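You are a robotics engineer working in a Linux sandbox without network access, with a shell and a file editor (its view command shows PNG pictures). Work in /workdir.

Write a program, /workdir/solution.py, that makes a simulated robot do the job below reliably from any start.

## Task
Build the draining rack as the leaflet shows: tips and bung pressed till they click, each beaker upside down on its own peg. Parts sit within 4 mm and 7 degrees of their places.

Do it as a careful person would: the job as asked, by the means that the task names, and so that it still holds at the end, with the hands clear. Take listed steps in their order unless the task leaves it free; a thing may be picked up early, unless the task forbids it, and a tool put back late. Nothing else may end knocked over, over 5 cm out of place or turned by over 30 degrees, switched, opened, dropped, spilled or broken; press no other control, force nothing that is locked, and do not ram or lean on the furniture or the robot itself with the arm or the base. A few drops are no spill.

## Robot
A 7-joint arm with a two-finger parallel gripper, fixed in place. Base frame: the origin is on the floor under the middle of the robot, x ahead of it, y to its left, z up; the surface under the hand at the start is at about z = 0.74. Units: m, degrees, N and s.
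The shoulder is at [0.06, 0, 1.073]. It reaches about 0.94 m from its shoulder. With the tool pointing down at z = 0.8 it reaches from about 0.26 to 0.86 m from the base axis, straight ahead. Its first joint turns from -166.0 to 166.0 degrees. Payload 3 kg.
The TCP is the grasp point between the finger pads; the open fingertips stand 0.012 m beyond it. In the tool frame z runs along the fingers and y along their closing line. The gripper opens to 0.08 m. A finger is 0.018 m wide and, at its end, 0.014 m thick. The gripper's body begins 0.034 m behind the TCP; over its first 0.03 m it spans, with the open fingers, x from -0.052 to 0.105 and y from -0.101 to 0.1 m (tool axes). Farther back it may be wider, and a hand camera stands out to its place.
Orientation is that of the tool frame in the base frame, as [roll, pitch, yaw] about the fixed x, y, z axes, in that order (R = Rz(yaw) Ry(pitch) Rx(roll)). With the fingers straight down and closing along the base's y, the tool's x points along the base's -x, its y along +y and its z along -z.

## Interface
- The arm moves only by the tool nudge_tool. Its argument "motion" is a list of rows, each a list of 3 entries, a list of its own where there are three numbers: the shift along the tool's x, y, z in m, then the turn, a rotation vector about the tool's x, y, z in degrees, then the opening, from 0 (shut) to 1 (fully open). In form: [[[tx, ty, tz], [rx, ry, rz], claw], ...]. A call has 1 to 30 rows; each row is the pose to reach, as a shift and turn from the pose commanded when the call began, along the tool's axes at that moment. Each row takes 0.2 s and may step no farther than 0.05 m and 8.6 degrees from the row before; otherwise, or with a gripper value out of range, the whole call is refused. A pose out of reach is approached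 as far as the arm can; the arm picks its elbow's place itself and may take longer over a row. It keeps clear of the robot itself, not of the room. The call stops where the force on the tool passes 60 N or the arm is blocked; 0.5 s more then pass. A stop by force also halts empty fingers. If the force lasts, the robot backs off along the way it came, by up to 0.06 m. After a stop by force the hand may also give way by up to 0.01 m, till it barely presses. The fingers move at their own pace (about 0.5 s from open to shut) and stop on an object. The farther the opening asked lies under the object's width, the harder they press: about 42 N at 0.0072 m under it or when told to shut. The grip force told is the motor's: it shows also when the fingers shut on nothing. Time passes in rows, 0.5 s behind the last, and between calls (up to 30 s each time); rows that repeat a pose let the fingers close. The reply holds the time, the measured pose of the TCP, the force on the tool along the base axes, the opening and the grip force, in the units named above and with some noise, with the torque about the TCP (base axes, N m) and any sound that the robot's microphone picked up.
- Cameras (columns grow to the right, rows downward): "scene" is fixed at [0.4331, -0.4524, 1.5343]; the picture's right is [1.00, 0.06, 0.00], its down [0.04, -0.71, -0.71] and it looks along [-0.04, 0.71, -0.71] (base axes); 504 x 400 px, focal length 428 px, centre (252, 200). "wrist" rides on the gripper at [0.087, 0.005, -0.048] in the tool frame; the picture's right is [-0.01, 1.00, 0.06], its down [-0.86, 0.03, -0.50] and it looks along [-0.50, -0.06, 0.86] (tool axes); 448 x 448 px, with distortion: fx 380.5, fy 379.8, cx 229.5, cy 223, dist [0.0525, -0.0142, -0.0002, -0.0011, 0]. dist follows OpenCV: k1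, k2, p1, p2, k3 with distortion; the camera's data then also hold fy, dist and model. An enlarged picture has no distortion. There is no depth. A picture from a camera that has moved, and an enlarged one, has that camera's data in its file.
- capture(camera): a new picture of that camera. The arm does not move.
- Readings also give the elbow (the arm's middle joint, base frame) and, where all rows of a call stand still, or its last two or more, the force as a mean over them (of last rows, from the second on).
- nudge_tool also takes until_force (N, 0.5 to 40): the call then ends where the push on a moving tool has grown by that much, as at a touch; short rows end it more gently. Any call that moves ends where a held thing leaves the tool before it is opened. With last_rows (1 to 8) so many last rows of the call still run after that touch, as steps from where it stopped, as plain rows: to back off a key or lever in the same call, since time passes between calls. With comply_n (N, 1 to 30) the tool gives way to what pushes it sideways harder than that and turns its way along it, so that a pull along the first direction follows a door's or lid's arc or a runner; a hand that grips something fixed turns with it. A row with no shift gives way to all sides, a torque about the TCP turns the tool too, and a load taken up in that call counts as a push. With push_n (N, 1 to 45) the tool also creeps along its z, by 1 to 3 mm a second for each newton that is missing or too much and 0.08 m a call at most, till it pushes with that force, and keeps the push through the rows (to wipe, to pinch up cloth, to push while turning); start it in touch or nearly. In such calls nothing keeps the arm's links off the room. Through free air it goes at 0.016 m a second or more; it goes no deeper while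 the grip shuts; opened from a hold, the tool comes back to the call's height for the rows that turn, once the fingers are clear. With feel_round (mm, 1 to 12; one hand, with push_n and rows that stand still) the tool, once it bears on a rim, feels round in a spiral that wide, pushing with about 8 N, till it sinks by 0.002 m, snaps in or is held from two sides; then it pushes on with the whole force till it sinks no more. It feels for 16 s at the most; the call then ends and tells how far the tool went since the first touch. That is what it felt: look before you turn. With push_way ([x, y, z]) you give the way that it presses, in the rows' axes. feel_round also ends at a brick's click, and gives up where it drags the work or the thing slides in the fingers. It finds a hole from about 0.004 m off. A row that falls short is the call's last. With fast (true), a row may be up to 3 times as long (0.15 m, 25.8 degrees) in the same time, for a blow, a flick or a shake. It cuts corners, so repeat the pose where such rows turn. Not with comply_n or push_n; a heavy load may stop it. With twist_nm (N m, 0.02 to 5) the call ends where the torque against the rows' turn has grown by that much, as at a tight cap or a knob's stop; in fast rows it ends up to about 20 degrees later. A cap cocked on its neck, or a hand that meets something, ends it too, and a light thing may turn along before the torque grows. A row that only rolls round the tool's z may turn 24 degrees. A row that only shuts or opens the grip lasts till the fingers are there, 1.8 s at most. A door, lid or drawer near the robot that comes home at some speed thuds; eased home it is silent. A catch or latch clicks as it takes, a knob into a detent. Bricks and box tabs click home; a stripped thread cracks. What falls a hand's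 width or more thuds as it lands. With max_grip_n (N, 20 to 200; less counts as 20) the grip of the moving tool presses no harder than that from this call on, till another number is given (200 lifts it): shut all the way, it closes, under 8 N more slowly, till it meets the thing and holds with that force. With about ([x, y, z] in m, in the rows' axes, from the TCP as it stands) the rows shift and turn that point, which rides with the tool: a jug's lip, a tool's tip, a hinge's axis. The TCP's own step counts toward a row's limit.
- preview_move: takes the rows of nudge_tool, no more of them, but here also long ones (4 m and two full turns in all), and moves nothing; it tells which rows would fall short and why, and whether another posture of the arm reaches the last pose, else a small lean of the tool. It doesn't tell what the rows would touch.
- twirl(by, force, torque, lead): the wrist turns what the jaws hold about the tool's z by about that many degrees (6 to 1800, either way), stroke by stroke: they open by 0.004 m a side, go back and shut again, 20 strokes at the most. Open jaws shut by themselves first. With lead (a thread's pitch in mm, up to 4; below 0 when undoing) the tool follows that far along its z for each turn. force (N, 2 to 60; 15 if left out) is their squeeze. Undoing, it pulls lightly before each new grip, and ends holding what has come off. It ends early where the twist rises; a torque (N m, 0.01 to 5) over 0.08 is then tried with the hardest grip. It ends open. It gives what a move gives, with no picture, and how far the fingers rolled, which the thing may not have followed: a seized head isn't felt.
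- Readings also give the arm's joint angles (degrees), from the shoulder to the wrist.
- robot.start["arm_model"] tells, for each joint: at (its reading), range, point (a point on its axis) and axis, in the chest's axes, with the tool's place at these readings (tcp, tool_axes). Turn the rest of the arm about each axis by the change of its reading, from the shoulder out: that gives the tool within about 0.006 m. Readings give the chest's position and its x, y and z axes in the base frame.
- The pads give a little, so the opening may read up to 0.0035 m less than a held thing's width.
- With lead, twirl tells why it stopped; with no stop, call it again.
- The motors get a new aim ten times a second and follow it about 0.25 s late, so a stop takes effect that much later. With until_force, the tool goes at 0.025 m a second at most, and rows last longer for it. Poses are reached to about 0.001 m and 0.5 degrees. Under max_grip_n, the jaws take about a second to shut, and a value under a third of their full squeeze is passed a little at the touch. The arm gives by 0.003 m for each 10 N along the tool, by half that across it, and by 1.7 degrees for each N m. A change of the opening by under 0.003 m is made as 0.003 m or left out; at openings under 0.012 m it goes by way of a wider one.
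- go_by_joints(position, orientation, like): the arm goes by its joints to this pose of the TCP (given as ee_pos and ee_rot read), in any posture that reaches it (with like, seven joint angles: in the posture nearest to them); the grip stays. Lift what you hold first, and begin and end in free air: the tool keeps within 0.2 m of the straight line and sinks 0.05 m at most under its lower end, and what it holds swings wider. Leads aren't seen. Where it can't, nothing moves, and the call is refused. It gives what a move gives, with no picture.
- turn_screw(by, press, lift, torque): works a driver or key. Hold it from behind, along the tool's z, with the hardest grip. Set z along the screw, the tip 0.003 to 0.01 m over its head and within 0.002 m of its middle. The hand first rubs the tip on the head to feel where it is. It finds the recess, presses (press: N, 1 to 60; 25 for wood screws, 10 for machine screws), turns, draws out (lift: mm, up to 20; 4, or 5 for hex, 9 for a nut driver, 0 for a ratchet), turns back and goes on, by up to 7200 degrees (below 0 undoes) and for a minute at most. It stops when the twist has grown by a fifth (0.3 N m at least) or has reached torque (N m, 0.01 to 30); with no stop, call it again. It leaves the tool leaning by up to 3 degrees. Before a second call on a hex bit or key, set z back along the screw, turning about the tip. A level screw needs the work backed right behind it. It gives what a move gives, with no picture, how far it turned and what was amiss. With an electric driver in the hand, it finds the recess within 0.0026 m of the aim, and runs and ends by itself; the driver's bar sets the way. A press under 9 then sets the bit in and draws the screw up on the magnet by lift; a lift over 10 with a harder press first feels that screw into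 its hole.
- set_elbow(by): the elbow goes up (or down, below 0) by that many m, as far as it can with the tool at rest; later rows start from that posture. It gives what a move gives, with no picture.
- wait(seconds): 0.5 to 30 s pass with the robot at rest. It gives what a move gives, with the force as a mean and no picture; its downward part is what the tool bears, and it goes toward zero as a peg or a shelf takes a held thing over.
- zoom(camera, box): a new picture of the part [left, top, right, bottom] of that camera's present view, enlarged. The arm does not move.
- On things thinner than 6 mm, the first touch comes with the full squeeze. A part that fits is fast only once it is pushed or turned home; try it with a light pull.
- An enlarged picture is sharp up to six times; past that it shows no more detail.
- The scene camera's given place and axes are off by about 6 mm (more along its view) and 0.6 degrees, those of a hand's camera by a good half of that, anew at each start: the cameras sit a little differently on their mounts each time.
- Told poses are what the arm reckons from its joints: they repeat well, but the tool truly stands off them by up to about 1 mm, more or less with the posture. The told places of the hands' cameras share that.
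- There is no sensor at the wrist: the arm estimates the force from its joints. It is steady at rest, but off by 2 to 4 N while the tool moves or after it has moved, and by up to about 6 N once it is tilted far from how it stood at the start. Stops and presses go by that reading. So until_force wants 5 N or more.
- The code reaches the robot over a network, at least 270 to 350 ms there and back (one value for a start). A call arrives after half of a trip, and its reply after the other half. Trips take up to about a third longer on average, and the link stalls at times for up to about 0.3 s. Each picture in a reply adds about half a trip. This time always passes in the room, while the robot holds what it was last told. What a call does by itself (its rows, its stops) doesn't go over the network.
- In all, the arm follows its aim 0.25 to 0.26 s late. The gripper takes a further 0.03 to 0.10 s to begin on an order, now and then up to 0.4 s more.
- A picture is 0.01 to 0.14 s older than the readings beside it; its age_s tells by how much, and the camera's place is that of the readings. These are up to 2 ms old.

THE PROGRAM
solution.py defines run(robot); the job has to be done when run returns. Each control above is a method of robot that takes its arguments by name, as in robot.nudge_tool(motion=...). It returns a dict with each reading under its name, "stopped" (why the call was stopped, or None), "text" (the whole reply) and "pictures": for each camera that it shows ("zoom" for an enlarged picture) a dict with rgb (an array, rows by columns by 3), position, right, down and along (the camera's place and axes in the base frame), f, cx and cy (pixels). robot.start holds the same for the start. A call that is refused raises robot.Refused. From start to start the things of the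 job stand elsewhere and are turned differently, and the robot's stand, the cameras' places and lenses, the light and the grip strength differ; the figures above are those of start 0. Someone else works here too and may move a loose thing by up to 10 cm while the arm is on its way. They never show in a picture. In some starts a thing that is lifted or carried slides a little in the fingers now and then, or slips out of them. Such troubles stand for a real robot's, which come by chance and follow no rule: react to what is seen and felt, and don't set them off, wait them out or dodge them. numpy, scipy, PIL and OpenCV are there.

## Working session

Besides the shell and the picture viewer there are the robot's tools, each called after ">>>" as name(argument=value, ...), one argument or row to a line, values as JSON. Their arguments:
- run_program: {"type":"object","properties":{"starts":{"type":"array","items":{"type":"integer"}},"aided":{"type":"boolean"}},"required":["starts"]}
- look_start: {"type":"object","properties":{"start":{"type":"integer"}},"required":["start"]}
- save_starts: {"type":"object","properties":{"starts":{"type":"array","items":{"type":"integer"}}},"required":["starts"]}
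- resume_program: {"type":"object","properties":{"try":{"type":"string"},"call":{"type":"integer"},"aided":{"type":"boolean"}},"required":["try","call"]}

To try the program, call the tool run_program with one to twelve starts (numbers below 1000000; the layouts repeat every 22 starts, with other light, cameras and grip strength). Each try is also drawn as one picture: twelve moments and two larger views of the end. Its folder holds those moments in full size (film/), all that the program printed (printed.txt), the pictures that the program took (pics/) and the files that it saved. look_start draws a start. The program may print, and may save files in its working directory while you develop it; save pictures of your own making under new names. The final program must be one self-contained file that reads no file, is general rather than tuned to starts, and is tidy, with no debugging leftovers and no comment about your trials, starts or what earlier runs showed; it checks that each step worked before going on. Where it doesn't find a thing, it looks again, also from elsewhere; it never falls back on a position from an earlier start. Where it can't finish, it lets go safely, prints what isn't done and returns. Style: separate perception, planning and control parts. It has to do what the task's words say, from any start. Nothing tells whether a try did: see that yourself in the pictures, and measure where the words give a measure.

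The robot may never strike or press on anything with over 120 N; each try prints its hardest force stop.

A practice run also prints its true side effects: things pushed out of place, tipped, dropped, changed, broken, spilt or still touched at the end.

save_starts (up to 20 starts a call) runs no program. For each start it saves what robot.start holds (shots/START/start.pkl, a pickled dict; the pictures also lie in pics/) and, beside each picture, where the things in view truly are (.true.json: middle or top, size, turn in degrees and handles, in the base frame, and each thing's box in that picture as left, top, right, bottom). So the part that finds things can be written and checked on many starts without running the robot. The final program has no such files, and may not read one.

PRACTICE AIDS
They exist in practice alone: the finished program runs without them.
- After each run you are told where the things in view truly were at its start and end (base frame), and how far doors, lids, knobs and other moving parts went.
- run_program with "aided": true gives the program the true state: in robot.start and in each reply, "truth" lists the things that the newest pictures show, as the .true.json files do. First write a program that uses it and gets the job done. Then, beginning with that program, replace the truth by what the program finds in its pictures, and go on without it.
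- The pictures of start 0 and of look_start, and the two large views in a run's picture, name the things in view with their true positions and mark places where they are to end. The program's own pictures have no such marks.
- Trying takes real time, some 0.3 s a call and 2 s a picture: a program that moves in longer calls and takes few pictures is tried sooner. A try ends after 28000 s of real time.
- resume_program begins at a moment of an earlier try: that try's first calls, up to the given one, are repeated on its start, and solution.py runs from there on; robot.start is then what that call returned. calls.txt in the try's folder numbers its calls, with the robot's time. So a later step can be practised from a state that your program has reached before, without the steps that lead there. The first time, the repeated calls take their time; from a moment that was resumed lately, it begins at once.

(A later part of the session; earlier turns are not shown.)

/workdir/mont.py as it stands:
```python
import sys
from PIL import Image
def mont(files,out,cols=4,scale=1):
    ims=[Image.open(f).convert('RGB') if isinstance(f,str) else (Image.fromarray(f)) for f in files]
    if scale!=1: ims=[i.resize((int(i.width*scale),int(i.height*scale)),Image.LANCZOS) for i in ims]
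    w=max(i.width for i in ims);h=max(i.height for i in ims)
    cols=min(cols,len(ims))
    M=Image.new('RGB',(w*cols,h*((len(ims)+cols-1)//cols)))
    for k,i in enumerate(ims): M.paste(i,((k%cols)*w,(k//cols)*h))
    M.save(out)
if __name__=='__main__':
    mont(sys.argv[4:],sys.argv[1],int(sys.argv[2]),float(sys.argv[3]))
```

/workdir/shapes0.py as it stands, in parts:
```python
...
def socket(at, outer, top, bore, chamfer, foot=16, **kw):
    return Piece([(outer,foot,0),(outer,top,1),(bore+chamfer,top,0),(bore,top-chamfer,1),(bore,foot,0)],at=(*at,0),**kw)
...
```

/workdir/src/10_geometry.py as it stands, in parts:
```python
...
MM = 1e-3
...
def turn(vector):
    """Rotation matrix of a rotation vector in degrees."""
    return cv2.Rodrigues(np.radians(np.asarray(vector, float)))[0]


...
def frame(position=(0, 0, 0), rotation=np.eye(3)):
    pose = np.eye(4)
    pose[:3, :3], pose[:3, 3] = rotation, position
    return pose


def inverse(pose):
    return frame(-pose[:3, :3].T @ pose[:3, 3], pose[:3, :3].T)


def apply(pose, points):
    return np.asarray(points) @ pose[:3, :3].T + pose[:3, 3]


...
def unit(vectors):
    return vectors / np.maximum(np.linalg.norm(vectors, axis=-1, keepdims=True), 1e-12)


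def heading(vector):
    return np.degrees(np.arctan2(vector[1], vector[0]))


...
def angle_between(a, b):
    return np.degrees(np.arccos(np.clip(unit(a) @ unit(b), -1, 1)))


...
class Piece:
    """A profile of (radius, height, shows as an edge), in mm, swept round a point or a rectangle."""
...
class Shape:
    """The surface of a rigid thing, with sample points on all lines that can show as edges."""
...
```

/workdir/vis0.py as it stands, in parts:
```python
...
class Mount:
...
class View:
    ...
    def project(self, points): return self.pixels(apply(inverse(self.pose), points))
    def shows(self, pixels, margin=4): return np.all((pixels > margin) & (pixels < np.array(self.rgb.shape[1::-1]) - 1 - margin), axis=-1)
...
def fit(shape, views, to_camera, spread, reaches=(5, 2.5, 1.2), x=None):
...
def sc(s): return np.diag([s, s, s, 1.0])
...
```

>>> run_program(
  starts=[1,2,3,5,6,7,8,9,10,11,12,14],
  aided=true,
)

```text
start 1: the program ran to its end; ended at 84 s after 63 calls; force stops 0; side effects: none; picture: runs/007_start1/film.png
truly, at the start (base frame, m): rack base middle [0.467, 0.45, 0.753], turned -49.0 degrees; plate hoop middle [0.569, 0.239, 0.786], turned -39.0 degrees; plate hoop middle [0.606, 0.209, 0.786], turned -39.0 degrees; plate hoop middle [0.643, 0.178, 0.786], turned -39.0 degrees; cup peg middle [0.647, 0.284, 0.789], turned -6.0 degrees; red beaker middle [0.278, 0.721, 0.774], turned -18.0 degrees; cup peg middle [0.674, 0.258, 0.79], turned -39.0 degrees; yellow beaker middle [0.379, 0.766, 0.774], turned 4.0 degrees; cup peg middle [0.718, 0.222, 0.79], turned -39.0 degrees; blue beaker middle [0.36, 0.689, 0.774], turned 26.0 degrees; cup peg middle [0.748, 0.17, 0.789], turned 28.0 degrees; green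 beaker middle [0.224, 0.782, 0.774], turned 81.0 degrees; chopstick pot middle [0.243, 0.849, 0.78], turned -84.0 degrees; pot insert middle [0.68, 0.143, 0.791], turned -64.0 degrees; sponge dish middle [0.543, 0.143, 0.753], turned -129.0 degrees; dish grate middle [0.625, 0.07, 0.759], turned -153.0 degrees
truly, at the end (base frame, m): rack base middle [0.467, 0.45, 0.753], turned -49.0 degrees; plate hoop middle [0.569, 0.239, 0.786], turned -39.0 degrees; plate hoop middle [0.606, 0.209, 0.786], turned -39.0 degrees; plate hoop middle [0.643, 0.178, 0.786], turned -39.0 degrees; cup peg middle [0.647, 0.284, 0.789], turned -6.0 degrees; red beaker middle [0.278, 0.721, 0.774], turned -18.0 degrees; cup peg middle [0.674, 0.258, 0.79], turned -39.0 degrees; yellow beaker middle [0.379, 0.766, 0.774], turned 4.0 degrees; cup peg middle [0.718, 0.222, 0.79], turned -39.0 degrees; blue beaker middle [0.36, 0.689, 0.774], turned 26.0 degrees; cup peg middle [0.748, 0.17, 0.789], turned 28.0 degrees; green beaker middle [0.224, 0.782, 0.774], turned 81.0 degrees; chopstick pot middle [0.243, 0.849, 0.78], turned -84.0 degrees; pot insert middle [0.68, 0.143, 0.791], turned -64.0 degrees; sponge dish middle [0.543, 0.143, 0.753], turned -129.0 degrees; dish grate middle [0.625, 0.07, 0.759], turned -153.0 degrees

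start 2: the program ran to its end; ended at 78 s after 63 calls; force stops 0; side effects: none; picture: runs/007_start2/film.png
truly, at the start (base frame, m): rack base middle [0.561, 0.234, 0.746], turned -165.0 degrees; plate hoop middle [0.664, -0.07, 0.78], turned -91.0 degrees; plate hoop middle [0.663, -0.119, 0.78], turned -91.0 degrees; plate hoop middle [0.662, -0.169, 0.78], turned -91.0 degrees; cup peg middle [0.759, -0.101, 0.784], turned 81.0 degrees; yellow beaker middle [0.639, 0.509, 0.768], turned 110.0 degrees; cup peg middle [0.747, -0.142, 0.785], turned -91.0 degrees; green beaker middle [0.617, 0.431, 0.768], turned -179.0 degrees; cup peg middle [0.746, -0.177, 0.784], turned -107.0 degrees; blue beaker middle [0.709, 0.604, 0.764], turned -36.0 degrees; cup peg middle [0.735, -0.237, 0.784], turned 107.0 degrees; red beaker middle [0.537, 0.577, 0.768], turned 0.0 degrees; chopstick pot middle [0.389, 0.546, 0.77], turned -107.0 degrees; pot insert middle [0.672, -0.222, 0.786], turned -11.0 degrees; sponge dish middle [0.566, -0.097, 0.746], turned 8.0 degrees; dish grate middle [0.553, -0.231, 0.752], turned -91.0 degrees
truly, at the end (base frame, m): rack base middle [0.561, 0.234, 0.746], turned -165.0 degrees; plate hoop middle [0.664, -0.07, 0.78], turned -91.0 degrees; plate hoop middle [0.663, -0.119, 0.78], turned -91.0 degrees; plate hoop middle [0.662, -0.169, 0.78], turned -91.0 degrees; cup peg middle [0.759, -0.101, 0.784], turned 81.0 degrees; yellow beaker middle [0.639, 0.509, 0.768], turned 110.0 degrees; cup peg middle [0.747, -0.142, 0.785], turned -91.0 degrees; green beaker middle [0.617, 0.431, 0.768], turned -179.0 degrees; cup peg middle [0.746, -0.177, 0.784], turned -107.0 degrees; blue beaker middle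 [0.709, 0.604, 0.764], turned -36.0 degrees; cup peg middle [0.735, -0.237, 0.784], turned 107.0 degrees; red beaker middle [0.537, 0.577, 0.768], turned 0.0 degrees; chopstick pot middle [0.389, 0.546, 0.77], turned -107.0 degrees; pot insert middle [0.672, -0.222, 0.786], turned -11.0 degrees; sponge dish middle [0.566, -0.097, 0.746], turned 8.0 degrees; dish grate middle [0.553, -0.231, 0.752], turned -91.0 degrees

start 3: the program ran to its end; ended at 77 s after 60 calls; force stops 0; side effects: none; picture: runs/007_start3/film.png
truly, at the start (base frame, m): rack base middle [0.538, -0.036, 0.763], turned -100.0 degrees; plate hoop middle [0.504, -0.267, 0.794], turned -84.0 degrees; plate hoop middle [0.51, -0.314, 0.794], turned -84.0 degrees; plate hoop middle [0.515, -0.36, 0.794], turned -84.0 degrees; cup peg middle [0.58, -0.287, 0.798], turned 59.0 degrees; red beaker middle [0.704, 0.411, 0.784], turned -130.0 degrees; cup peg middle [0.568, -0.334, 0.798], turned 110.0 degrees; yellow beaker middle [0.62, 0.381, 0.784], turned 131.0 degrees; cup peg middle [0.614, -0.367, 0.798], turned 98.0 degrees; blue beaker middle [0.799, 0.314, 0.779], turned -57.0 degrees; cup peg middle [0.627, -0.425, 0.798], turned -16.0 degrees; green beaker middle [0.586, 0.295, 0.784], turned -120.0 degrees; chopstick pot middle [0.527, 0.238, 0.789], turned -76.0 degrees; pot insert middle [0.55, -0.45, 0.8], turned 110.0 degrees; sponge dish middle [0.429, -0.296, 0.763], turned -85.0 degrees; dish grate middle [0.42, -0.461, 0.768], turned 9.0 degrees
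truly, at the end (base frame, m): rack base middle [0.538, -0.036, 0.763], turned -100.0 degrees; plate hoop middle [0.504, -0.267, 0.794], turned -84.0 degrees; cup peg middle [0.58, -0.287, 0.798], turned 59.0 degrees; red beaker middle [0.704, 0.411, 0.784], turned -130.0 degrees; yellow beaker middle [0.62, 0.381, 0.784], turned 131.0 degrees; cup peg middle [0.614, -0.367, 0.798], turned 98.0 degrees; blue beaker middle [0.799, 0.314, 0.779], turned -57.0 degrees; green beaker middle [0.586, 0.295, 0.784], turned -120.0 degrees; chopstick pot middle [0.527, 0.238, 0.789], turned -76.0 degrees; sponge dish middle [0.429, -0.296, 0.763], turned -85.0 degrees; peg tip middle [0.675, 0.118, 0.754], turned -86.0 degrees; peg tip middle [0.639, 0.227, 0.758], turned 42.0 degrees; peg tip middle [0.646, 0.26, 0.758], turned -46.0 degrees; peg tip middle [0.461, 0.333, 0.754], turned -10.0 degrees; drain bung middle [0.723, 0.266, 0.763], turned 88.0 degrees; parts tray middle [0.496, -0.364, 0.757], turned -84.0 degrees
no ik [ 0.41296747 -0.03387787  0.93102799]

start 5: the program ran to its end; ended at 82 s after 63 calls; force stops 0; side effects: none; picture: runs/007_start5/film.png
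truly, at the start (base frame, m): rack base middle [0.548, 0.336, 0.751], turned -51.0 degrees; plate hoop middle [0.635, 0.134, 0.785], turned -57.0 degrees; plate hoop middle [0.662, 0.092, 0.785], turned -57.0 degrees; plate hoop middle [0.689, 0.05, 0.785], turned -57.0 degrees; cup peg middle [0.695, 0.155, 0.788], turned 123.0 degrees; red beaker middle [0.381, 0.644, 0.773], turned -7.0 degrees; cup peg middle [0.734, 0.136, 0.788], turned 45.0 degrees; blue beaker middle [0.443, 0.79, 0.769], turned -42.0 degrees; cup peg middle [0.777, 0.069, 0.789], turned -57.0 degrees; yellow beaker middle [0.226, 0.5, 0.769], turned 116.0 degrees; cup peg middle [0.793, 0.035, 0.788], turned -13.0 degrees; green beaker middle [0.365, 0.496, 0.773], turned -147.0 degrees; chopstick pot middle [0.482, 0.578, 0.779], turned -89.0 degrees; pot insert middle [0.728, -0.001, 0.79], turned -61.0 degrees; sponge dish middle [0.567, 0.056, 0.751], turned 14.0 degrees; dish grate middle [0.652, -0.048, 0.757], turned -31.0 degrees
truly, at the end (base frame, m): rack base middle [0.548, 0.336, 0.751], turned -51.0 degrees; plate hoop middle [0.635, 0.134, 0.785], turned -57.0 degrees; plate hoop middle [0.662, 0.092, 0.785], turned -57.0 degrees; plate hoop middle [0.689, 0.05, 0.785], turned -57.0 degrees; red beaker middle [0.381, 0.644, 0.773], turned -7.0 degrees; blue beaker middle [0.443, 0.79, 0.769], turned -42.0 degrees; yellow beaker middle [0.226, 0.5, 0.769], turned 116.0 degrees; green beaker middle [0.365, 0.496, 0.773], turned -147.0 degrees; chopstick pot middle [0.482, 0.578, 0.779], turned -89.0 degrees; pot insert middle [0.728, -0.001, 0.79], turned -61.0 degrees; sponge dish middle [0.567, 0.056, 0.751], turned 14.0 degrees; dish grate middle [0.652, -0.048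, 0.757], turned -31.0 degrees; peg tip middle [0.307, 0.687, 0.746], turned -129.0 degrees; peg tip middle [0.245, 0.592, 0.746], turned 44.0 degrees; peg tip middle [0.243, 0.658, 0.746], turned -90.0 degrees; peg tip middle [0.273, 0.449, 0.742], turned 50.0 degrees

start 6: the program ran to its end; ended at 78 s after 60 calls; force stops 0; side effects: none; picture: runs/007_start6/film.png
truly, at the start (base frame, m): rack base middle [0.458, 0.292, 0.753], turned -159.0 degrees; plate hoop middle [0.629, 0.164, 0.786], turned -57.0 degrees; plate hoop middle [0.655, 0.124, 0.786], turned -57.0 degrees; plate hoop middle [0.682, 0.084, 0.786], turned -57.0 degrees; cup peg middle [0.703, 0.199, 0.79], turned -57.0 degrees; green beaker middle [0.224, 0.544, 0.775], turned -141.0 degrees; cup peg middle [0.735, 0.151, 0.79], turned -57.0 degrees; red beaker middle [0.223, 0.644, 0.775], turned -136.0 degrees; cup peg middle [0.776, 0.126, 0.789], turned 114.0 degrees; blue beaker middle [0.366, 0.762, 0.771], turned 58.0 degrees; cup peg middle [0.797, 0.054, 0.79], turned -57.0 degrees; yellow beaker middle [0.11, 0.541, 0.771], turned -77.0 degrees; chopstick pot middle [0.274, 0.705, 0.78], turned -25.0 degrees; pot insert middle [0.689, -0.01, 0.791], turned -58.0 degrees; sponge dish middle [0.564, 0.064, 0.753], turned -75.0 degrees; dish grate middle [0.613, -0.045, 0.759], turned -56.0 degrees
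truly, at the end (base frame, m): rack base middle [0.458, 0.292, 0.753], turned -159.0 degrees; plate hoop middle [0.629, 0.164, 0.786], turned -57.0 degrees; plate hoop middle [0.655, 0.124, 0.786], turned -57.0 degrees; plate hoop middle [0.682, 0.084, 0.786], turned -57.0 degrees; cup peg middle [0.703, 0.199, 0.79], turned -57.0 degrees; green beaker middle [0.224, 0.544, 0.775], turned -141.0 degrees; cup peg middle [0.735, 0.151, 0.79], turned -57.0 degrees; red beaker middle [0.223, 0.644, 0.775], turned -136.0 degrees; cup peg middle [0.776, 0.126, 0.789], turned 114.0 degrees; blue beaker middle [0.366, 0.762, 0.771], turned 58.0 degrees; cup peg middle [0.797, 0.054, 0.79], turned -57.0 degrees; yellow beaker middle [0.11, 0.541, 0.771], turned -77.0 degrees; chopstick pot middle [0.274, 0.705, 0.78], turned -25.0 degrees; pot insert middle [0.689, -0.01, 0.791], turned -58.0 degrees; sponge dish middle [0.564, 0.064, 0.753], turned -75.0 degrees; dish grate middle [0.613, -0.045, 0.759], turned -56.0 degrees
no ik [0.35494937 0.21329529 0.91866174]

start 7: the program ran to its end; ended at 77 s after 60 calls; force stops 0; side effects: none; picture: runs/007_start7/film.png
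truly, at the start (base frame, m): rack base middle [0.464, 0.18, 0.764], turned -92.0 degrees; plate hoop middle [0.517, -0.041, 0.797], turned -83.0 degrees; plate hoop middle [0.522, -0.089, 0.797], turned -83.0 degrees; plate hoop middle [0.528, -0.136, 0.797], turned -83.0 degrees; cup peg middle [0.598, -0.043, 0.801], turned -83.0 degrees; yellow beaker middle [0.548, 0.55, 0.786], turned 117.0 degrees; cup peg middle [0.605, -0.1, 0.801], turned -83.0 degrees; red beaker middle [0.456, 0.617, 0.786], turned 74.0 degrees; cup peg middle [0.601, -0.132, 0.8], turned -99.0 degrees; green beaker middle [0.582, 0.465, 0.786], turned 10.0 degrees; cup peg middle [0.621, -0.195, 0.8], turned 2.0 degrees; blue beaker middle [0.656, 0.584, 0.782], turned -147.0 degrees; chopstick pot middle [0.283, 0.589, 0.787], turned -147.0 degrees; pot insert middle [0.565, -0.209, 0.802], turned -68.0 degrees; sponge dish middle [0.43, -0.117, 0.764], turned 170.0 degrees; dish grate middle [0.429, -0.224, 0.77], turned -70.0 degrees
truly, at the end (base frame, m): rack base middle [0.464, 0.18, 0.764], turned -92.0 degrees; plate hoop middle [0.517, -0.041, 0.797], turned -83.0 degrees; plate hoop middle [0.522, -0.089, 0.797], turned -83.0 degrees; cup peg middle [0.598, -0.043, 0.801], turned -83.0 degrees; yellow beaker middle [0.548, 0.55, 0.786], turned 117.0 degrees; cup peg middle [0.605, -0.1, 0.801], turned -83.0 degrees; red beaker middle [0.456, 0.617, 0.786], turned 74.0 degrees; cup peg middle [0.601, -0.132, 0.8], turned -99.0 degrees; green beaker middle [0.582, 0.465, 0.786], turned 10.0 degrees; cup peg middle [0.621, -0.195, 0.8], turned 2.0 degrees; blue beaker middle [0.656, 0.584, 0.782], turned -147.0 degrees; chopstick pot middle [0.283, 0.589, 0.787], turned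 -147.0 degrees; sponge dish middle [0.43, -0.117, 0.764], turned 170.0 degrees; dish grate middle [0.429, -0.224, 0.77], turned -70.0 degrees; peg tip middle [0.38, 0.626, 0.76], turned 17.0 degrees; peg tip middle [0.41, 0.546, 0.76], turned 113.0 degrees
no ik [0.35782594 0.11501436 0.93155622]

start 8: the program ran to its end; ended at 80 s after 63 calls; force stops 0; side effects: none; picture: runs/007_start8/film.png
truly, at the start (base frame, m): rack base middle [0.558, 0.265, 0.747], turned -88.0 degrees; plate hoop middle [0.606, 0.036, 0.778], turned -99.0 degrees; plate hoop middle [0.599, -0.011, 0.778], turned -99.0 degrees; plate hoop middle [0.591, -0.057, 0.778], turned -99.0 degrees; cup peg middle [0.683, 0.011, 0.783], turned -99.0 degrees; red beaker middle [0.546, 0.507, 0.768], turned 64.0 degrees; cup peg middle [0.689, -0.026, 0.782], turned -145.0 degrees; blue beaker middle [0.546, 0.596, 0.768], turned -163.0 degrees; cup peg middle [0.666, -0.101, 0.783], turned -99.0 degrees; green beaker middle [0.532, 0.671, 0.768], turned -130.0 degrees; cup peg middle [0.657, -0.157, 0.783], turned -99.0 degrees; yellow beaker middle [0.46, 0.532, 0.768], turned 170.0 degrees; chopstick pot middle [0.429, 0.667, 0.773], turned 177.0 degrees; pot insert middle [0.615, -0.163, 0.787], turned -2.0 degrees; sponge dish middle [0.483, -0.022, 0.747], turned -110.0 degrees; dish grate middle [0.492, -0.125, 0.752], turned 41.0 degrees
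truly, at the end (base frame, m): rack base middle [0.558, 0.265, 0.747], turned -88.0 degrees; plate hoop middle [0.606, 0.036, 0.778], turned -99.0 degrees; plate hoop middle [0.599, -0.011, 0.778], turned -99.0 degrees; plate hoop middle [0.591, -0.057, 0.778], turned -99.0 degrees; cup peg middle [0.683, 0.011, 0.783], turned -99.0 degrees; red beaker middle [0.546, 0.507, 0.768], turned 64.0 degrees; cup peg middle [0.689, -0.026, 0.782], turned -145.0 degrees; blue beaker middle [0.546, 0.596, 0.768], turned -163.0 degrees; cup peg middle [0.666, -0.101, 0.783], turned -99.0 degrees; green beaker middle [0.532, 0.671, 0.768], turned -130.0 degrees; cup peg middle [0.657, -0.157, 0.783], turned -99.0 degrees; yellow beaker middle [0.46, 0.532, 0.768], turned 170.0 degrees; chopstick pot middle [0.429, 0.667, 0.773], turned 177.0 degrees; pot insert middle [0.615, -0.163, 0.787], turned -2.0 degrees; sponge dish middle [0.483, -0.022, 0.747], turned -110.0 degrees; dish grate middle [0.492, -0.125, 0.752], turned 41.0 degrees

start 9: the program ran to its end; ended at 76 s after 60 calls; force stops 0; side effects: none; picture: runs/007_start9/film.png
truly, at the start (base frame, m): rack base middle [0.417, 0.346, 0.754], turned -39.0 degrees; plate hoop middle [0.58, 0.194, 0.789], turned -34.0 degrees; plate hoop middle [0.622, 0.165, 0.789], turned -34.0 degrees; plate hoop middle [0.665, 0.136, 0.789], turned -34.0 degrees; cup peg middle [0.638, 0.26, 0.794], turned -34.0 degrees; blue beaker middle [0.294, 0.773, 0.772], turned 116.0 degrees; cup peg middle [0.684, 0.206, 0.792], turned -60.0 degrees; yellow beaker middle [0.069, 0.616, 0.777], turned -106.0 degrees; cup peg middle [0.718, 0.195, 0.792], turned 122.0 degrees; green beaker middle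 [0.343, 0.594, 0.777], turned -81.0 degrees; cup peg middle [0.798, 0.135, 0.792], turned -114.0 degrees; red beaker middle [0.168, 0.642, 0.777], turned 14.0 degrees; chopstick pot middle [0.216, 0.703, 0.783], turned 20.0 degrees; pot insert middle [0.724, 0.083, 0.795], turned -93.0 degrees; sponge dish middle [0.568, 0.076, 0.754], turned -136.0 degrees; dish grate middle [0.646, 0.019, 0.76], turned -168.0 degrees
truly, at the end (base frame, m): rack base middle [0.417, 0.346, 0.754], turned -39.0 degrees; plate hoop middle [0.58, 0.194, 0.789], turned -34.0 degrees; plate hoop middle [0.622, 0.165, 0.789], turned -34.0 degrees; plate hoop middle [0.665, 0.136, 0.789], turned -34.0 degrees; cup peg middle [0.638, 0.26, 0.794], turned -34.0 degrees; blue beaker middle [0.294, 0.773, 0.772], turned 116.0 degrees; cup peg middle [0.684, 0.206, 0.792], turned -60.0 degrees; yellow beaker middle [0.069, 0.616, 0.777], turned -106.0 degrees; green beaker middle [0.343, 0.594, 0.777], turned -81.0 degrees; red beaker middle [0.168, 0.642, 0.777], turned 14.0 degrees; chopstick pot middle [0.216, 0.703, 0.783], turned 20.0 degrees; pot insert middle [0.724, 0.083, 0.795], turned -93.0 degrees; sponge dish middle [0.568, 0.076, 0.754], turned -136.0 degrees; dish grate middle [0.646, 0.019, 0.76], turned -168.0 degrees; peg tip middle [0.269, 0.508, 0.749], turned 36.0 degrees; peg tip middle [0.173, 0.573, 0.749], turned 138.0 degrees
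no ik [0.32287298 0.26829094 0.92593708]

start 10: the program ran to its end; ended at 81 s after 63 calls; force stops 0; side effects: none; picture: runs/007_start10/film.png
truly, at the start (base frame, m): rack base middle [0.369, 0.474, 0.765], turned -44.0 degrees; plate hoop middle [0.552, 0.323, 0.8], turned -54.0 degrees; plate hoop middle [0.583, 0.281, 0.8], turned -54.0 degrees; plate hoop middle [0.613, 0.24, 0.8], turned -54.0 degrees; cup peg middle [0.605, 0.368, 0.803], turned 43.0 degrees; red beaker middle [0.172, 0.73, 0.787], turned 113.0 degrees; cup peg middle [0.666, 0.316, 0.804], turned -54.0 degrees; blue beaker middle [0.139, 0.8, 0.787], turned 89.0 degrees; cup peg middle [0.703, 0.266, 0.804], turned -54.0 degrees; yellow beaker middle [0.232, 0.66, 0.787], turned 54.0 degrees; cup peg middle [0.748, 0.194, 0.803], turned 125.0 degrees; green beaker middle [0.081, 0.752, 0.787], turned 75.0 degrees; chopstick pot middle [0.126, 0.654, 0.794], turned 2.0 degrees; pot insert middle [0.654, 0.193, 0.805], turned 58.0 degrees; sponge dish middle [0.484, 0.239, 0.765], turned 26.0 degrees; dish grate middle [0.559, 0.135, 0.771], turned 47.0 degrees
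truly, at the end (base frame, m): rack base middle [0.369, 0.474, 0.765], turned -44.0 degrees; plate hoop middle [0.552, 0.323, 0.8], turned -54.0 degrees; plate hoop middle [0.583, 0.281, 0.8], turned -54.0 degrees; plate hoop middle [0.613, 0.24, 0.8], turned -54.0 degrees; cup peg middle [0.605, 0.368, 0.803], turned 43.0 degrees; cup peg middle [0.666, 0.316, 0.804], turned -54.0 degrees; cup peg middle [0.703, 0.266, 0.804], turned -54.0 degrees; yellow beaker middle [0.232, 0.66, 0.787], turned 54.0 degrees; cup peg middle [0.748, 0.194, 0.803], turned 125.0 degrees; chopstick pot middle [0.126, 0.654, 0.794], turned 2.0 degrees; pot insert middle [0.654, 0.193, 0.805], turned 58.0 degrees; sponge dish middle [0.484, 0.239, 0.765], turned 26.0 degrees; dish grate middle [0.559, 0.135, 0.771], turned 47.0 degrees; peg tip middle [-0.011, 0.648, 0.76], turned 88.0 degrees; peg tip middle [-0.004, 0.705, 0.76], turned 33.0 degrees; peg tip middle [0.043, 0.68, 0.76], turned 156.0 degrees

start 11: the program ran to its end; ended at 75 s after 62 calls; force stops 0; side effects: none; picture: runs/007_start11/film.png
truly, at the start (base frame, m): rack base middle [0.323, 0.466, 0.753], turned 53.0 degrees; plate hoop middle [0.582, 0.41, 0.785], turned -34.0 degrees; plate hoop middle [0.621, 0.384, 0.785], turned -34.0 degrees; plate hoop middle [0.66, 0.358, 0.785], turned -34.0 degrees; cup peg middle [0.614, 0.462, 0.788], turned 120.0 degrees; yellow beaker middle [0.11, 0.67, 0.774], turned 54.0 degrees; cup peg middle [0.67, 0.454, 0.788], turned 114.0 degrees; green beaker middle [0.135, 0.756, 0.774], turned -124.0 degrees; cup peg middle [0.729, 0.407, 0.789], turned -34.0 degrees; blue beaker middle [0.197, 0.736, 0.774], turned 106.0 degrees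; cup peg middle [0.775, 0.376, 0.789], turned -34.0 degrees; red beaker middle [0.065, 0.788, 0.774], turned 158.0 degrees; chopstick pot middle [0.017, 0.709, 0.779], turned -76.0 degrees; pot insert middle [0.726, 0.331, 0.79], turned 159.0 degrees; sponge dish middle [0.552, 0.315, 0.753], turned -106.0 degrees; dish grate middle [0.648, 0.248, 0.759], turned -169.0 degrees
truly, at the end (base frame, m): rack base middle [0.323, 0.466, 0.753], turned 53.0 degrees; plate hoop middle [0.582, 0.41, 0.785], turned -34.0 degrees; plate hoop middle [0.66, 0.358, 0.785], turned -34.0 degrees; cup peg middle [0.614, 0.462, 0.788], turned 120.0 degrees; yellow beaker middle [0.11, 0.67, 0.774], turned 54.0 degrees; green beaker middle [0.135, 0.756, 0.774], turned -124.0 degrees; blue beaker middle [0.197, 0.736, 0.774], turned 106.0 degrees; red beaker middle [0.065, 0.788, 0.774], turned 158.0 degrees; chopstick pot middle [0.017, 0.709, 0.779], turned -76.0 degrees; pot insert middle [0.726, 0.331, 0.79], turned 159.0 degrees; sponge dish middle [0.552, 0.315, 0.753], turned -106.0 degrees; dish grate middle [0.648, 0.248, 0.759], turned -169.0 degrees; peg tip middle [0.05, 0.613, 0.748], turned 15.0 degrees; peg tip middle [0.075, 0.493, 0.745], turned -138.0 degrees; peg tip middle [0.015, 0.528, 0.745], turned -116.0 degrees; peg tip middle [0.15, 0.64, 0.748], turned -155.0 degrees
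refused it found no way there; nothing moved

start 12: the program ran to its end; ended at 81 s after 63 calls; force stops 0; side effects: none; picture: runs/007_start12/film.png
truly, at the start (base frame, m): rack base middle [0.505, 0.377, 0.756], turned -55.0 degrees; plate hoop middle [0.669, 0.127, 0.789], turned -67.0 degrees; plate hoop middle [0.687, 0.081, 0.789], turned -67.0 degrees; plate hoop middle [0.706, 0.036, 0.789], turned -67.0 degrees; cup peg middle [0.749, 0.148, 0.793], turned -67.0 degrees; blue beaker middle [0.433, 0.59, 0.777], turned -160.0 degrees; cup peg middle [0.772, 0.094, 0.793], turned -67.0 degrees; yellow beaker middle [0.332, 0.673, 0.777], turned 159.0 degrees; cup peg middle [0.794, 0.04, 0.793], turned -67.0 degrees; red beaker middle [0.42, 0.742, 0.773], turned -33.0 degrees; cup peg middle [0.823, -0.035, 0.792], turned 92.0 degrees; green beaker middle [0.245, 0.662, 0.777], turned -96.0 degrees; chopstick pot middle [0.312, 0.577, 0.783], turned 148.0 degrees; pot insert middle [0.769, -0.023, 0.794], turned -82.0 degrees; sponge dish middle [0.59, 0.085, 0.756], turned -156.0 degrees; dish grate middle [0.68, -0.061, 0.761], turned 178.0 degrees
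truly, at the end (base frame, m): rack base middle [0.505, 0.377, 0.756], turned -55.0 degrees; plate hoop middle [0.669, 0.127, 0.789], turned -67.0 degrees; plate hoop middle [0.687, 0.081, 0.789], turned -67.0 degrees; cup peg middle [0.749, 0.148, 0.793], turned -67.0 degrees; blue beaker middle [0.433, 0.59, 0.777], turned -160.0 degrees; cup peg middle [0.772, 0.094, 0.793], turned -67.0 degrees; yellow beaker middle [0.332, 0.673, 0.777], turned 159.0 degrees; cup peg middle [0.794, 0.04, 0.793], turned -67.0 degrees; red beaker middle [0.42, 0.742, 0.773], turned -33.0 degrees; green beaker middle [0.245, 0.662, 0.777], turned -96.0 degrees; chopstick pot middle [0.312, 0.577, 0.783], turned 148.0 degrees; sponge dish middle [0.59, 0.085, 0.756], turned -156.0 degrees; dish grate middle [0.68, -0.061, 0.761], turned 178.0 degrees; peg tip middle [0.236, 0.554, 0.751], turned -100.0 degrees; peg tip middle [0.081, 0.611, 0.747], turned -78.0 degrees; peg tip middle [0.255, 0.464, 0.751], turned -89.0 degrees

start 14: the program ran to its end; ended at 78 s after 63 calls; force stops 0; side effects: none; picture: runs/007_start14/film.png
truly, at the start (base frame, m): rack base middle [0.483, 0.301, 0.747], turned -146.0 degrees; plate hoop middle [0.659, 0.18, 0.782], turned -55.0 degrees; plate hoop middle [0.688, 0.138, 0.782], turned -55.0 degrees; plate hoop middle [0.718, 0.096, 0.782], turned -55.0 degrees; cup peg middle [0.738, 0.22, 0.786], turned -55.0 degrees; green beaker middle [0.494, 0.576, 0.769], turned -137.0 degrees; cup peg middle [0.773, 0.169, 0.786], turned -55.0 degrees; red beaker middle [0.329, 0.675, 0.769], turned -111.0 degrees; cup peg middle [0.799, 0.145, 0.785], turned 13.0 degrees; blue beaker middle [0.505, 0.77, 0.765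], turned 130.0 degrees; cup peg middle [0.843, 0.068, 0.786], turned -55.0 degrees; yellow beaker middle [0.385, 0.559, 0.769], turned 137.0 degrees; chopstick pot middle [0.414, 0.641, 0.776], turned -98.0 degrees; pot insert middle [0.781, 0.031, 0.787], turned 69.0 degrees; sponge dish middle [0.603, 0.09, 0.747], turned 27.0 degrees; dish grate middle [0.667, 0.001, 0.753], turned -42.0 degrees
truly, at the end (base frame, m): rack base middle [0.483, 0.301, 0.747], turned -146.0 degrees; plate hoop middle [0.659, 0.18, 0.782], turned -55.0 degrees; plate hoop middle [0.688, 0.138, 0.782], turned -55.0 degrees; plate hoop middle [0.718, 0.096, 0.782], turned -55.0 degrees; cup peg middle [0.738, 0.22, 0.786], turned -55.0 degrees; green beaker middle [0.494, 0.576, 0.769], turned -137.0 degrees; cup peg middle [0.773, 0.169, 0.786], turned -55.0 degrees; red beaker middle [0.329, 0.675, 0.769], turned -111.0 degrees; cup peg middle [0.799, 0.145, 0.785], turned 13.0 degrees; blue beaker middle [0.505, 0.77, 0.765], turned 130.0 degrees; yellow beaker middle [0.385, 0.559, 0.769], turned 137.0 degrees; chopstick pot middle [0.414, 0.641, 0.776], turned -98.0 degrees; pot insert middle [0.781, 0.031, 0.787], turned 69.0 degrees; sponge dish middle [0.603, 0.09, 0.747], turned 27.0 degrees; dish grate middle [0.667, 0.001, 0.753], turned -42.0 degrees; peg tip middle [0.208, 0.487, 0.737], turned 45.0 degrees
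```

```bash
cd /workdir; cat > cal0.py <<'E'
from shapes0 import *
import pickle,glob,time
from mont import mont
from PIL import Image
np.set_printoptions(precision=2,suppress=True,linewidth=160)
def base_pieces():
    P=[Piece([(3,0,0),(3,13,0),(2.1,15.1,0),(0.1,16,0),(0,16,0)],core=(157,87),facets=2)]
    P+=[socket((x,46),9.83,31.8,4.86,0.8) for x in (-117,-39,39,117)]
    P+=[socket((x,y),7.86,29.9,3.54,1.7) for x in (-142,-105,-68) for y in (-16,-72)]
    P+=[socket((-12,-44),33.3,29.9,28.75,1.8,facets=10),socket((78,-44),4.1,24,.1,1.5,core=(42.7,28.7),facets=1),socket((143,-44),10.35,24.7,5.33,0.8)]
    P+=[Piece([(0.94,16.35,1),(0,16.35,0)],core=(149.5,0),at=(0,y,0),facets=1) for y in (-80.15,-4.5,2.7,9.9,74.8)]
    return P
S=Shape(base_pieces(),2.5);out={}
for d in sorted(glob.glob('runs/00[67]*')):
    D=pickle.load(open(d+'/log.pkl','rb'));L=D['log'];m=Mount()
    t=[t for t in D['start']['truth'] if t['name']=='rack base'][0]
    V=[View(e['pic'],m) for e in L if e['tag']=='cal'];VZ=[View(e['pic'],m) for e in L if e['tag']=='calz']
    B0=frame(np.r_[t['centre'][:2],t['foot_top_z'][0]],turn(Z*t['yaw']));s0=t['size'][0]/.32
    pose=lambda x:B0@frame(x[:3]*MM,turn(Z*x[3]))@sc(s0+x[4]/100)
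    fix=lambda x:frame(x[5:8]*MM,turn(x[8:11]))
    tc=lambda x,v:inverse(v.told@fix(x))@pose(x)
    sp=[5,5,5,1,3,4,4,4,.4,.4,.4]
    x,q=fit(S,V,tc,sp,(14,8,5,3,1.5));x1,q1=fit(S,VZ,tc,sp,(2,1.2),x);x2,q2=fit(S,V+VZ,tc,sp,(2,1.2),x)
    print(d[-7:],x2,'%.2f'%q2,'full',x[[2,4,7]],'zoom',x1[[2,4,7]])
    m.fix=fix(x2);out[d]=(m.fix,pose(x2))
pickle.dump(out,open('cals.pkl','wb'))
ims=[]
for d,(fx,B) in out.items():
    e=[e for e in pickle.load(open(d+'/log.pkl','rb'))['log'] if e['tag']=='fing'][0];m=Mount();m.fix=fx;v=View(e['pic'],m)
    yy,zz=np.meshgrid(np.arange(-20,20,.1),np.arange(18,-10,-.1))
    uv=v.project(apply(e['tool'],np.stack([yy*0+9,yy,zz],-1)*MM)).astype('f');im=cv2.remap(v.rgb,uv,None,cv2.INTER_CUBIC)
    im[:,200]=(255,0,0);im[60,:]=(255,0,0);ims.append(im)
mont(ims,'pics/a.png',5,0.8)
E
python3 cal0.py
```

```text
_start0 [-0.55  0.37 -0.68 -0.26 -0.04 -2.66  0.01  7.96  0.31  0.09 -0.16] 0.71 full [-0.89  0.19  7.56] zoom [-0.59 -0.12  7.99]
start13 [-0.03 -0.69 -0.33 -1.31  0.31 -0.57  0.92 -2.26 -0.05 -0.99  0.39] 0.63 full [-0.39  0.46 -2.57] zoom [-0.34  0.36 -2.53]
_start1 [-0.26 -0.33 -1.21  0.71 -0.32 -4.34  1.51 -1.43  0.07 -0.08  0.22] 0.65 full [-0.99 -0.53 -1.09] zoom [-1.4  -0.04 -1.89]
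start10 [-0.2   0.37  0.19  0.16 -0.1   0.27  1.15  4.31 -0.21  0.16 -0.2 ] 0.74 full [ 0.1  -0.04  4.2 ] zoom [ 0.23 -0.18  4.62]
start11 [-0.38 -0.4  -0.15  0.03 -0.09 -0.28  1.09 -2.21  0.03  0.03 -0.29] 0.75 full [-0.09 -0.08 -2.27] zoom [-0.19 -0.05 -2.33]
start12 [-0.56  1.12  0.78  0.45 -0.1  -3.66 -1.31 -4.38 -0.01 -0.37 -0.08] 0.68 full [ 0.51 -0.19 -3.82] zoom [ 0.83 -0.02 -4.7 ]
start14 [-0.12  0.01 -0.08  0.39  0.15 -1.24  1.41  0.23  0.05  0.11  0.23] 0.78 full [-0.06  0.2   0.1 ] zoom [-0.08  0.16  0.19]
_start2 [-0.03 -0.46  0.06  0.18 -0.04 -0.55  0.37  0.71 -0.04  0.03 -0.28] 0.77 full [-0.07 -0.1   0.99] zoom [0.15 0.07 0.28]
_start3 [ 0.6  -0.4   0.06  0.51 -0.18  0.09  3.05  8.46 -0.21  0.39  0.08] 0.74 full [ 0.29 -0.24  8.48] zoom [-0.07 -0.12  8.37]
_start5 [ 0.44  1.03  0.5   0.25 -0.17 -1.58  1.5   3.73  0.24  0.17 -0.25] 0.70 full [ 0.11 -0.07  3.89] zoom [ 0.6  -0.07  3.14]
_start6 [-0.1   0.05  0.72  0.32  0.06 -2.08  1.15 -2.61  0.4   0.24  0.29] 0.70 full [ 0.69  0.11 -2.75] zoom [ 0.78  0.06 -2.65]
_start7 [-0.48  0.1   0.29  0.12 -0.15  0.89 -0.52 -1.49  0.02 -0.04 -0.25] 0.78 full [ 0.14 -0.03 -1.67] zoom [ 0.34 -0.18 -1.48]
_start8 [-0.61  0.92  0.48 -0.17 -0.02 -3.38 -1.35  0.72 -0.26 -0.15 -0.13] 0.72 full [0.14 0.2  0.43] zoom [ 0.7 -0.1  0.7]
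_start9 [-0.22  1.14  0.08 -0.9  -0.1  -2.03 -2.78 -4.13 -0.07  0.09  0.42] 0.73 full [-0.06 -0.01 -4.31] zoom [ 0.1  -0.18 -3.84]
```

View /workdir/pics/a.png

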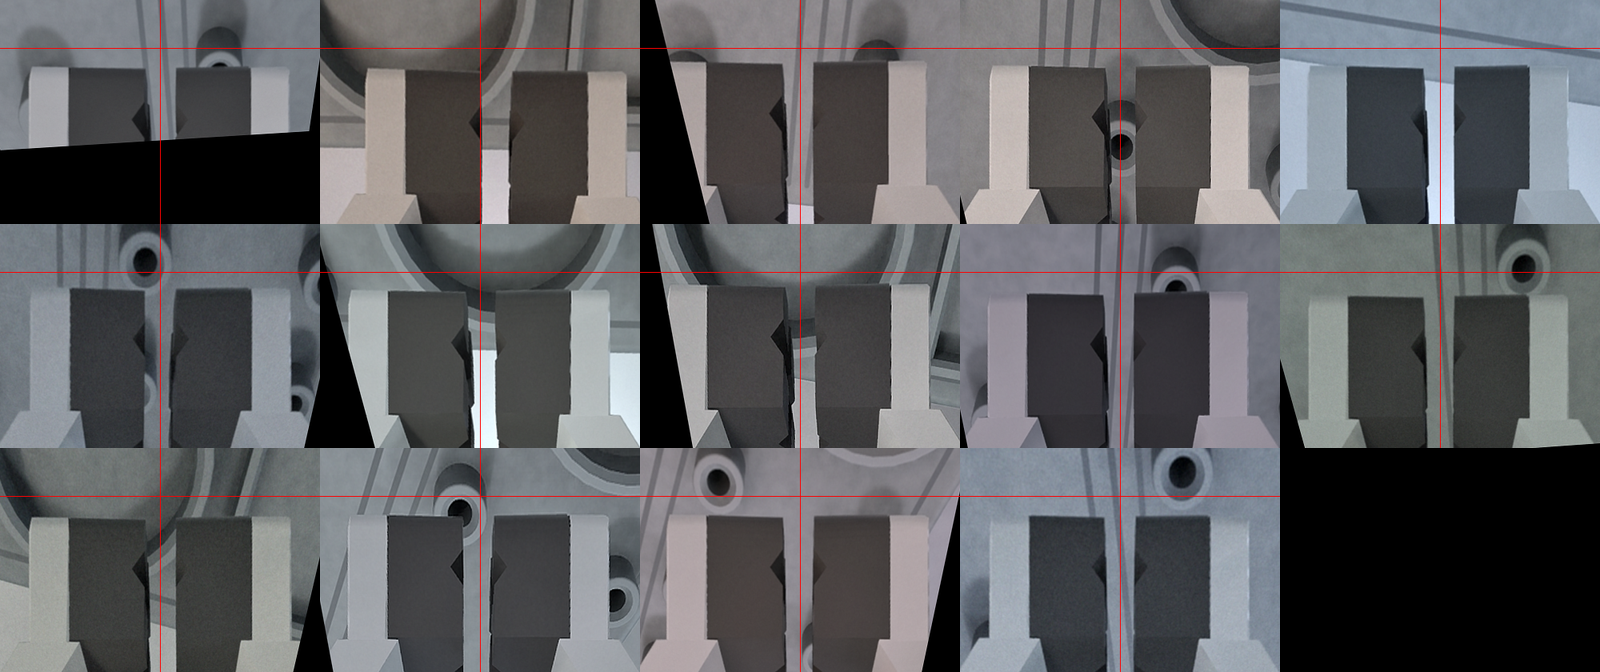

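```bash
cd /workdir; cat > leaf0.py <<'E'
from shapes0 import *
import pickle,json
from mont import mont
from scipy.optimize import minimize
np.set_printoptions(precision=3,suppress=True,linewidth=160)
c=json.load(open('runs/002_start4/pics/001_zoom.json'));C=np.array([c['right'],c['down'],c['along']]).T;o=np.array(c['position'])
ray=lambda u,v:C@[(u-c['cx'])/c['f'],(v-c['cy'])/c['f'],1]
hit=lambda d,p,n:o+d*((p-o)@n)/(d@n)
bl=hit(ray(231,404),Z*.748,Z);br=hit(ray(431,215),Z*.748,Z);e=unit(br-bl);tl=hit(ray(77,164),bl,e);tr=hit(ray(333,15),br,e)
print(bl,br,tl,tr,np.linalg.norm(br-bl),np.linalg.norm(tl-bl),np.linalg.norm(tr-br),angle_between(tl-bl,Z),angle_between(tr-br,Z))
cal=pickle.load(open('cals.pkl','rb'));ims=[]
for d in ('runs/007_start3','runs/007_start14'):
    m=Mount();m.fix,B=cal[d];L=pickle.load(open(d+'/log.pkl','rb'))['log'];V=[View(e['pic'],m) for e in L if e['tag']=='sur']
    az=heading(B[:3,3]-[.06,0,0]);F=frame(B[:3,3],turn(Z*(az-90)))
    xx,yy=np.meshgrid(np.arange(-620,620,.65),np.arange(330,-330,-.65));P=apply(F,np.stack([xx,yy,xx*0+8],-1)*MM)
    im=np.zeros(xx.shape+(3,),np.uint8);best=np.full(xx.shape,1e9)
    for v in V:
        uv=v.project(P);dd=np.linalg.norm((P-v.pose[:3,3])[...,:2],axis=2)+1e10*~v.shows(uv)+1e10*((uv[...,1]>300)&(abs(uv[...,0]-224)<130));k=dd<best
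        im[k]=cv2.remap(v.rgb,uv.astype('f'),None,cv2.INTER_CUBIC)[k];best[k]=dd[k]
    for x in range(-600,601,100):
        for y in range(-300,301,100): cv2.circle(im,(int((x+620)/.65),int((330-y)/.65)),2,(255,0,0))
    ims.append(im);print(np.linalg.norm(B[:3,0]))
mont(ims,'pics/a.png',1,0.9)
E
python3 leaf0.py
```

```text
[0.739 0.372 0.748] [ 0.716 -0.054  0.748] [0.887 0.364 1.014] [ 0.865 -0.062  1.012] 0.4261653105970597 0.3047794960386416 0.30290607835676375 29.144777891479436 29.47898868671237
0.9357405814685407
1.0327249979429838
```

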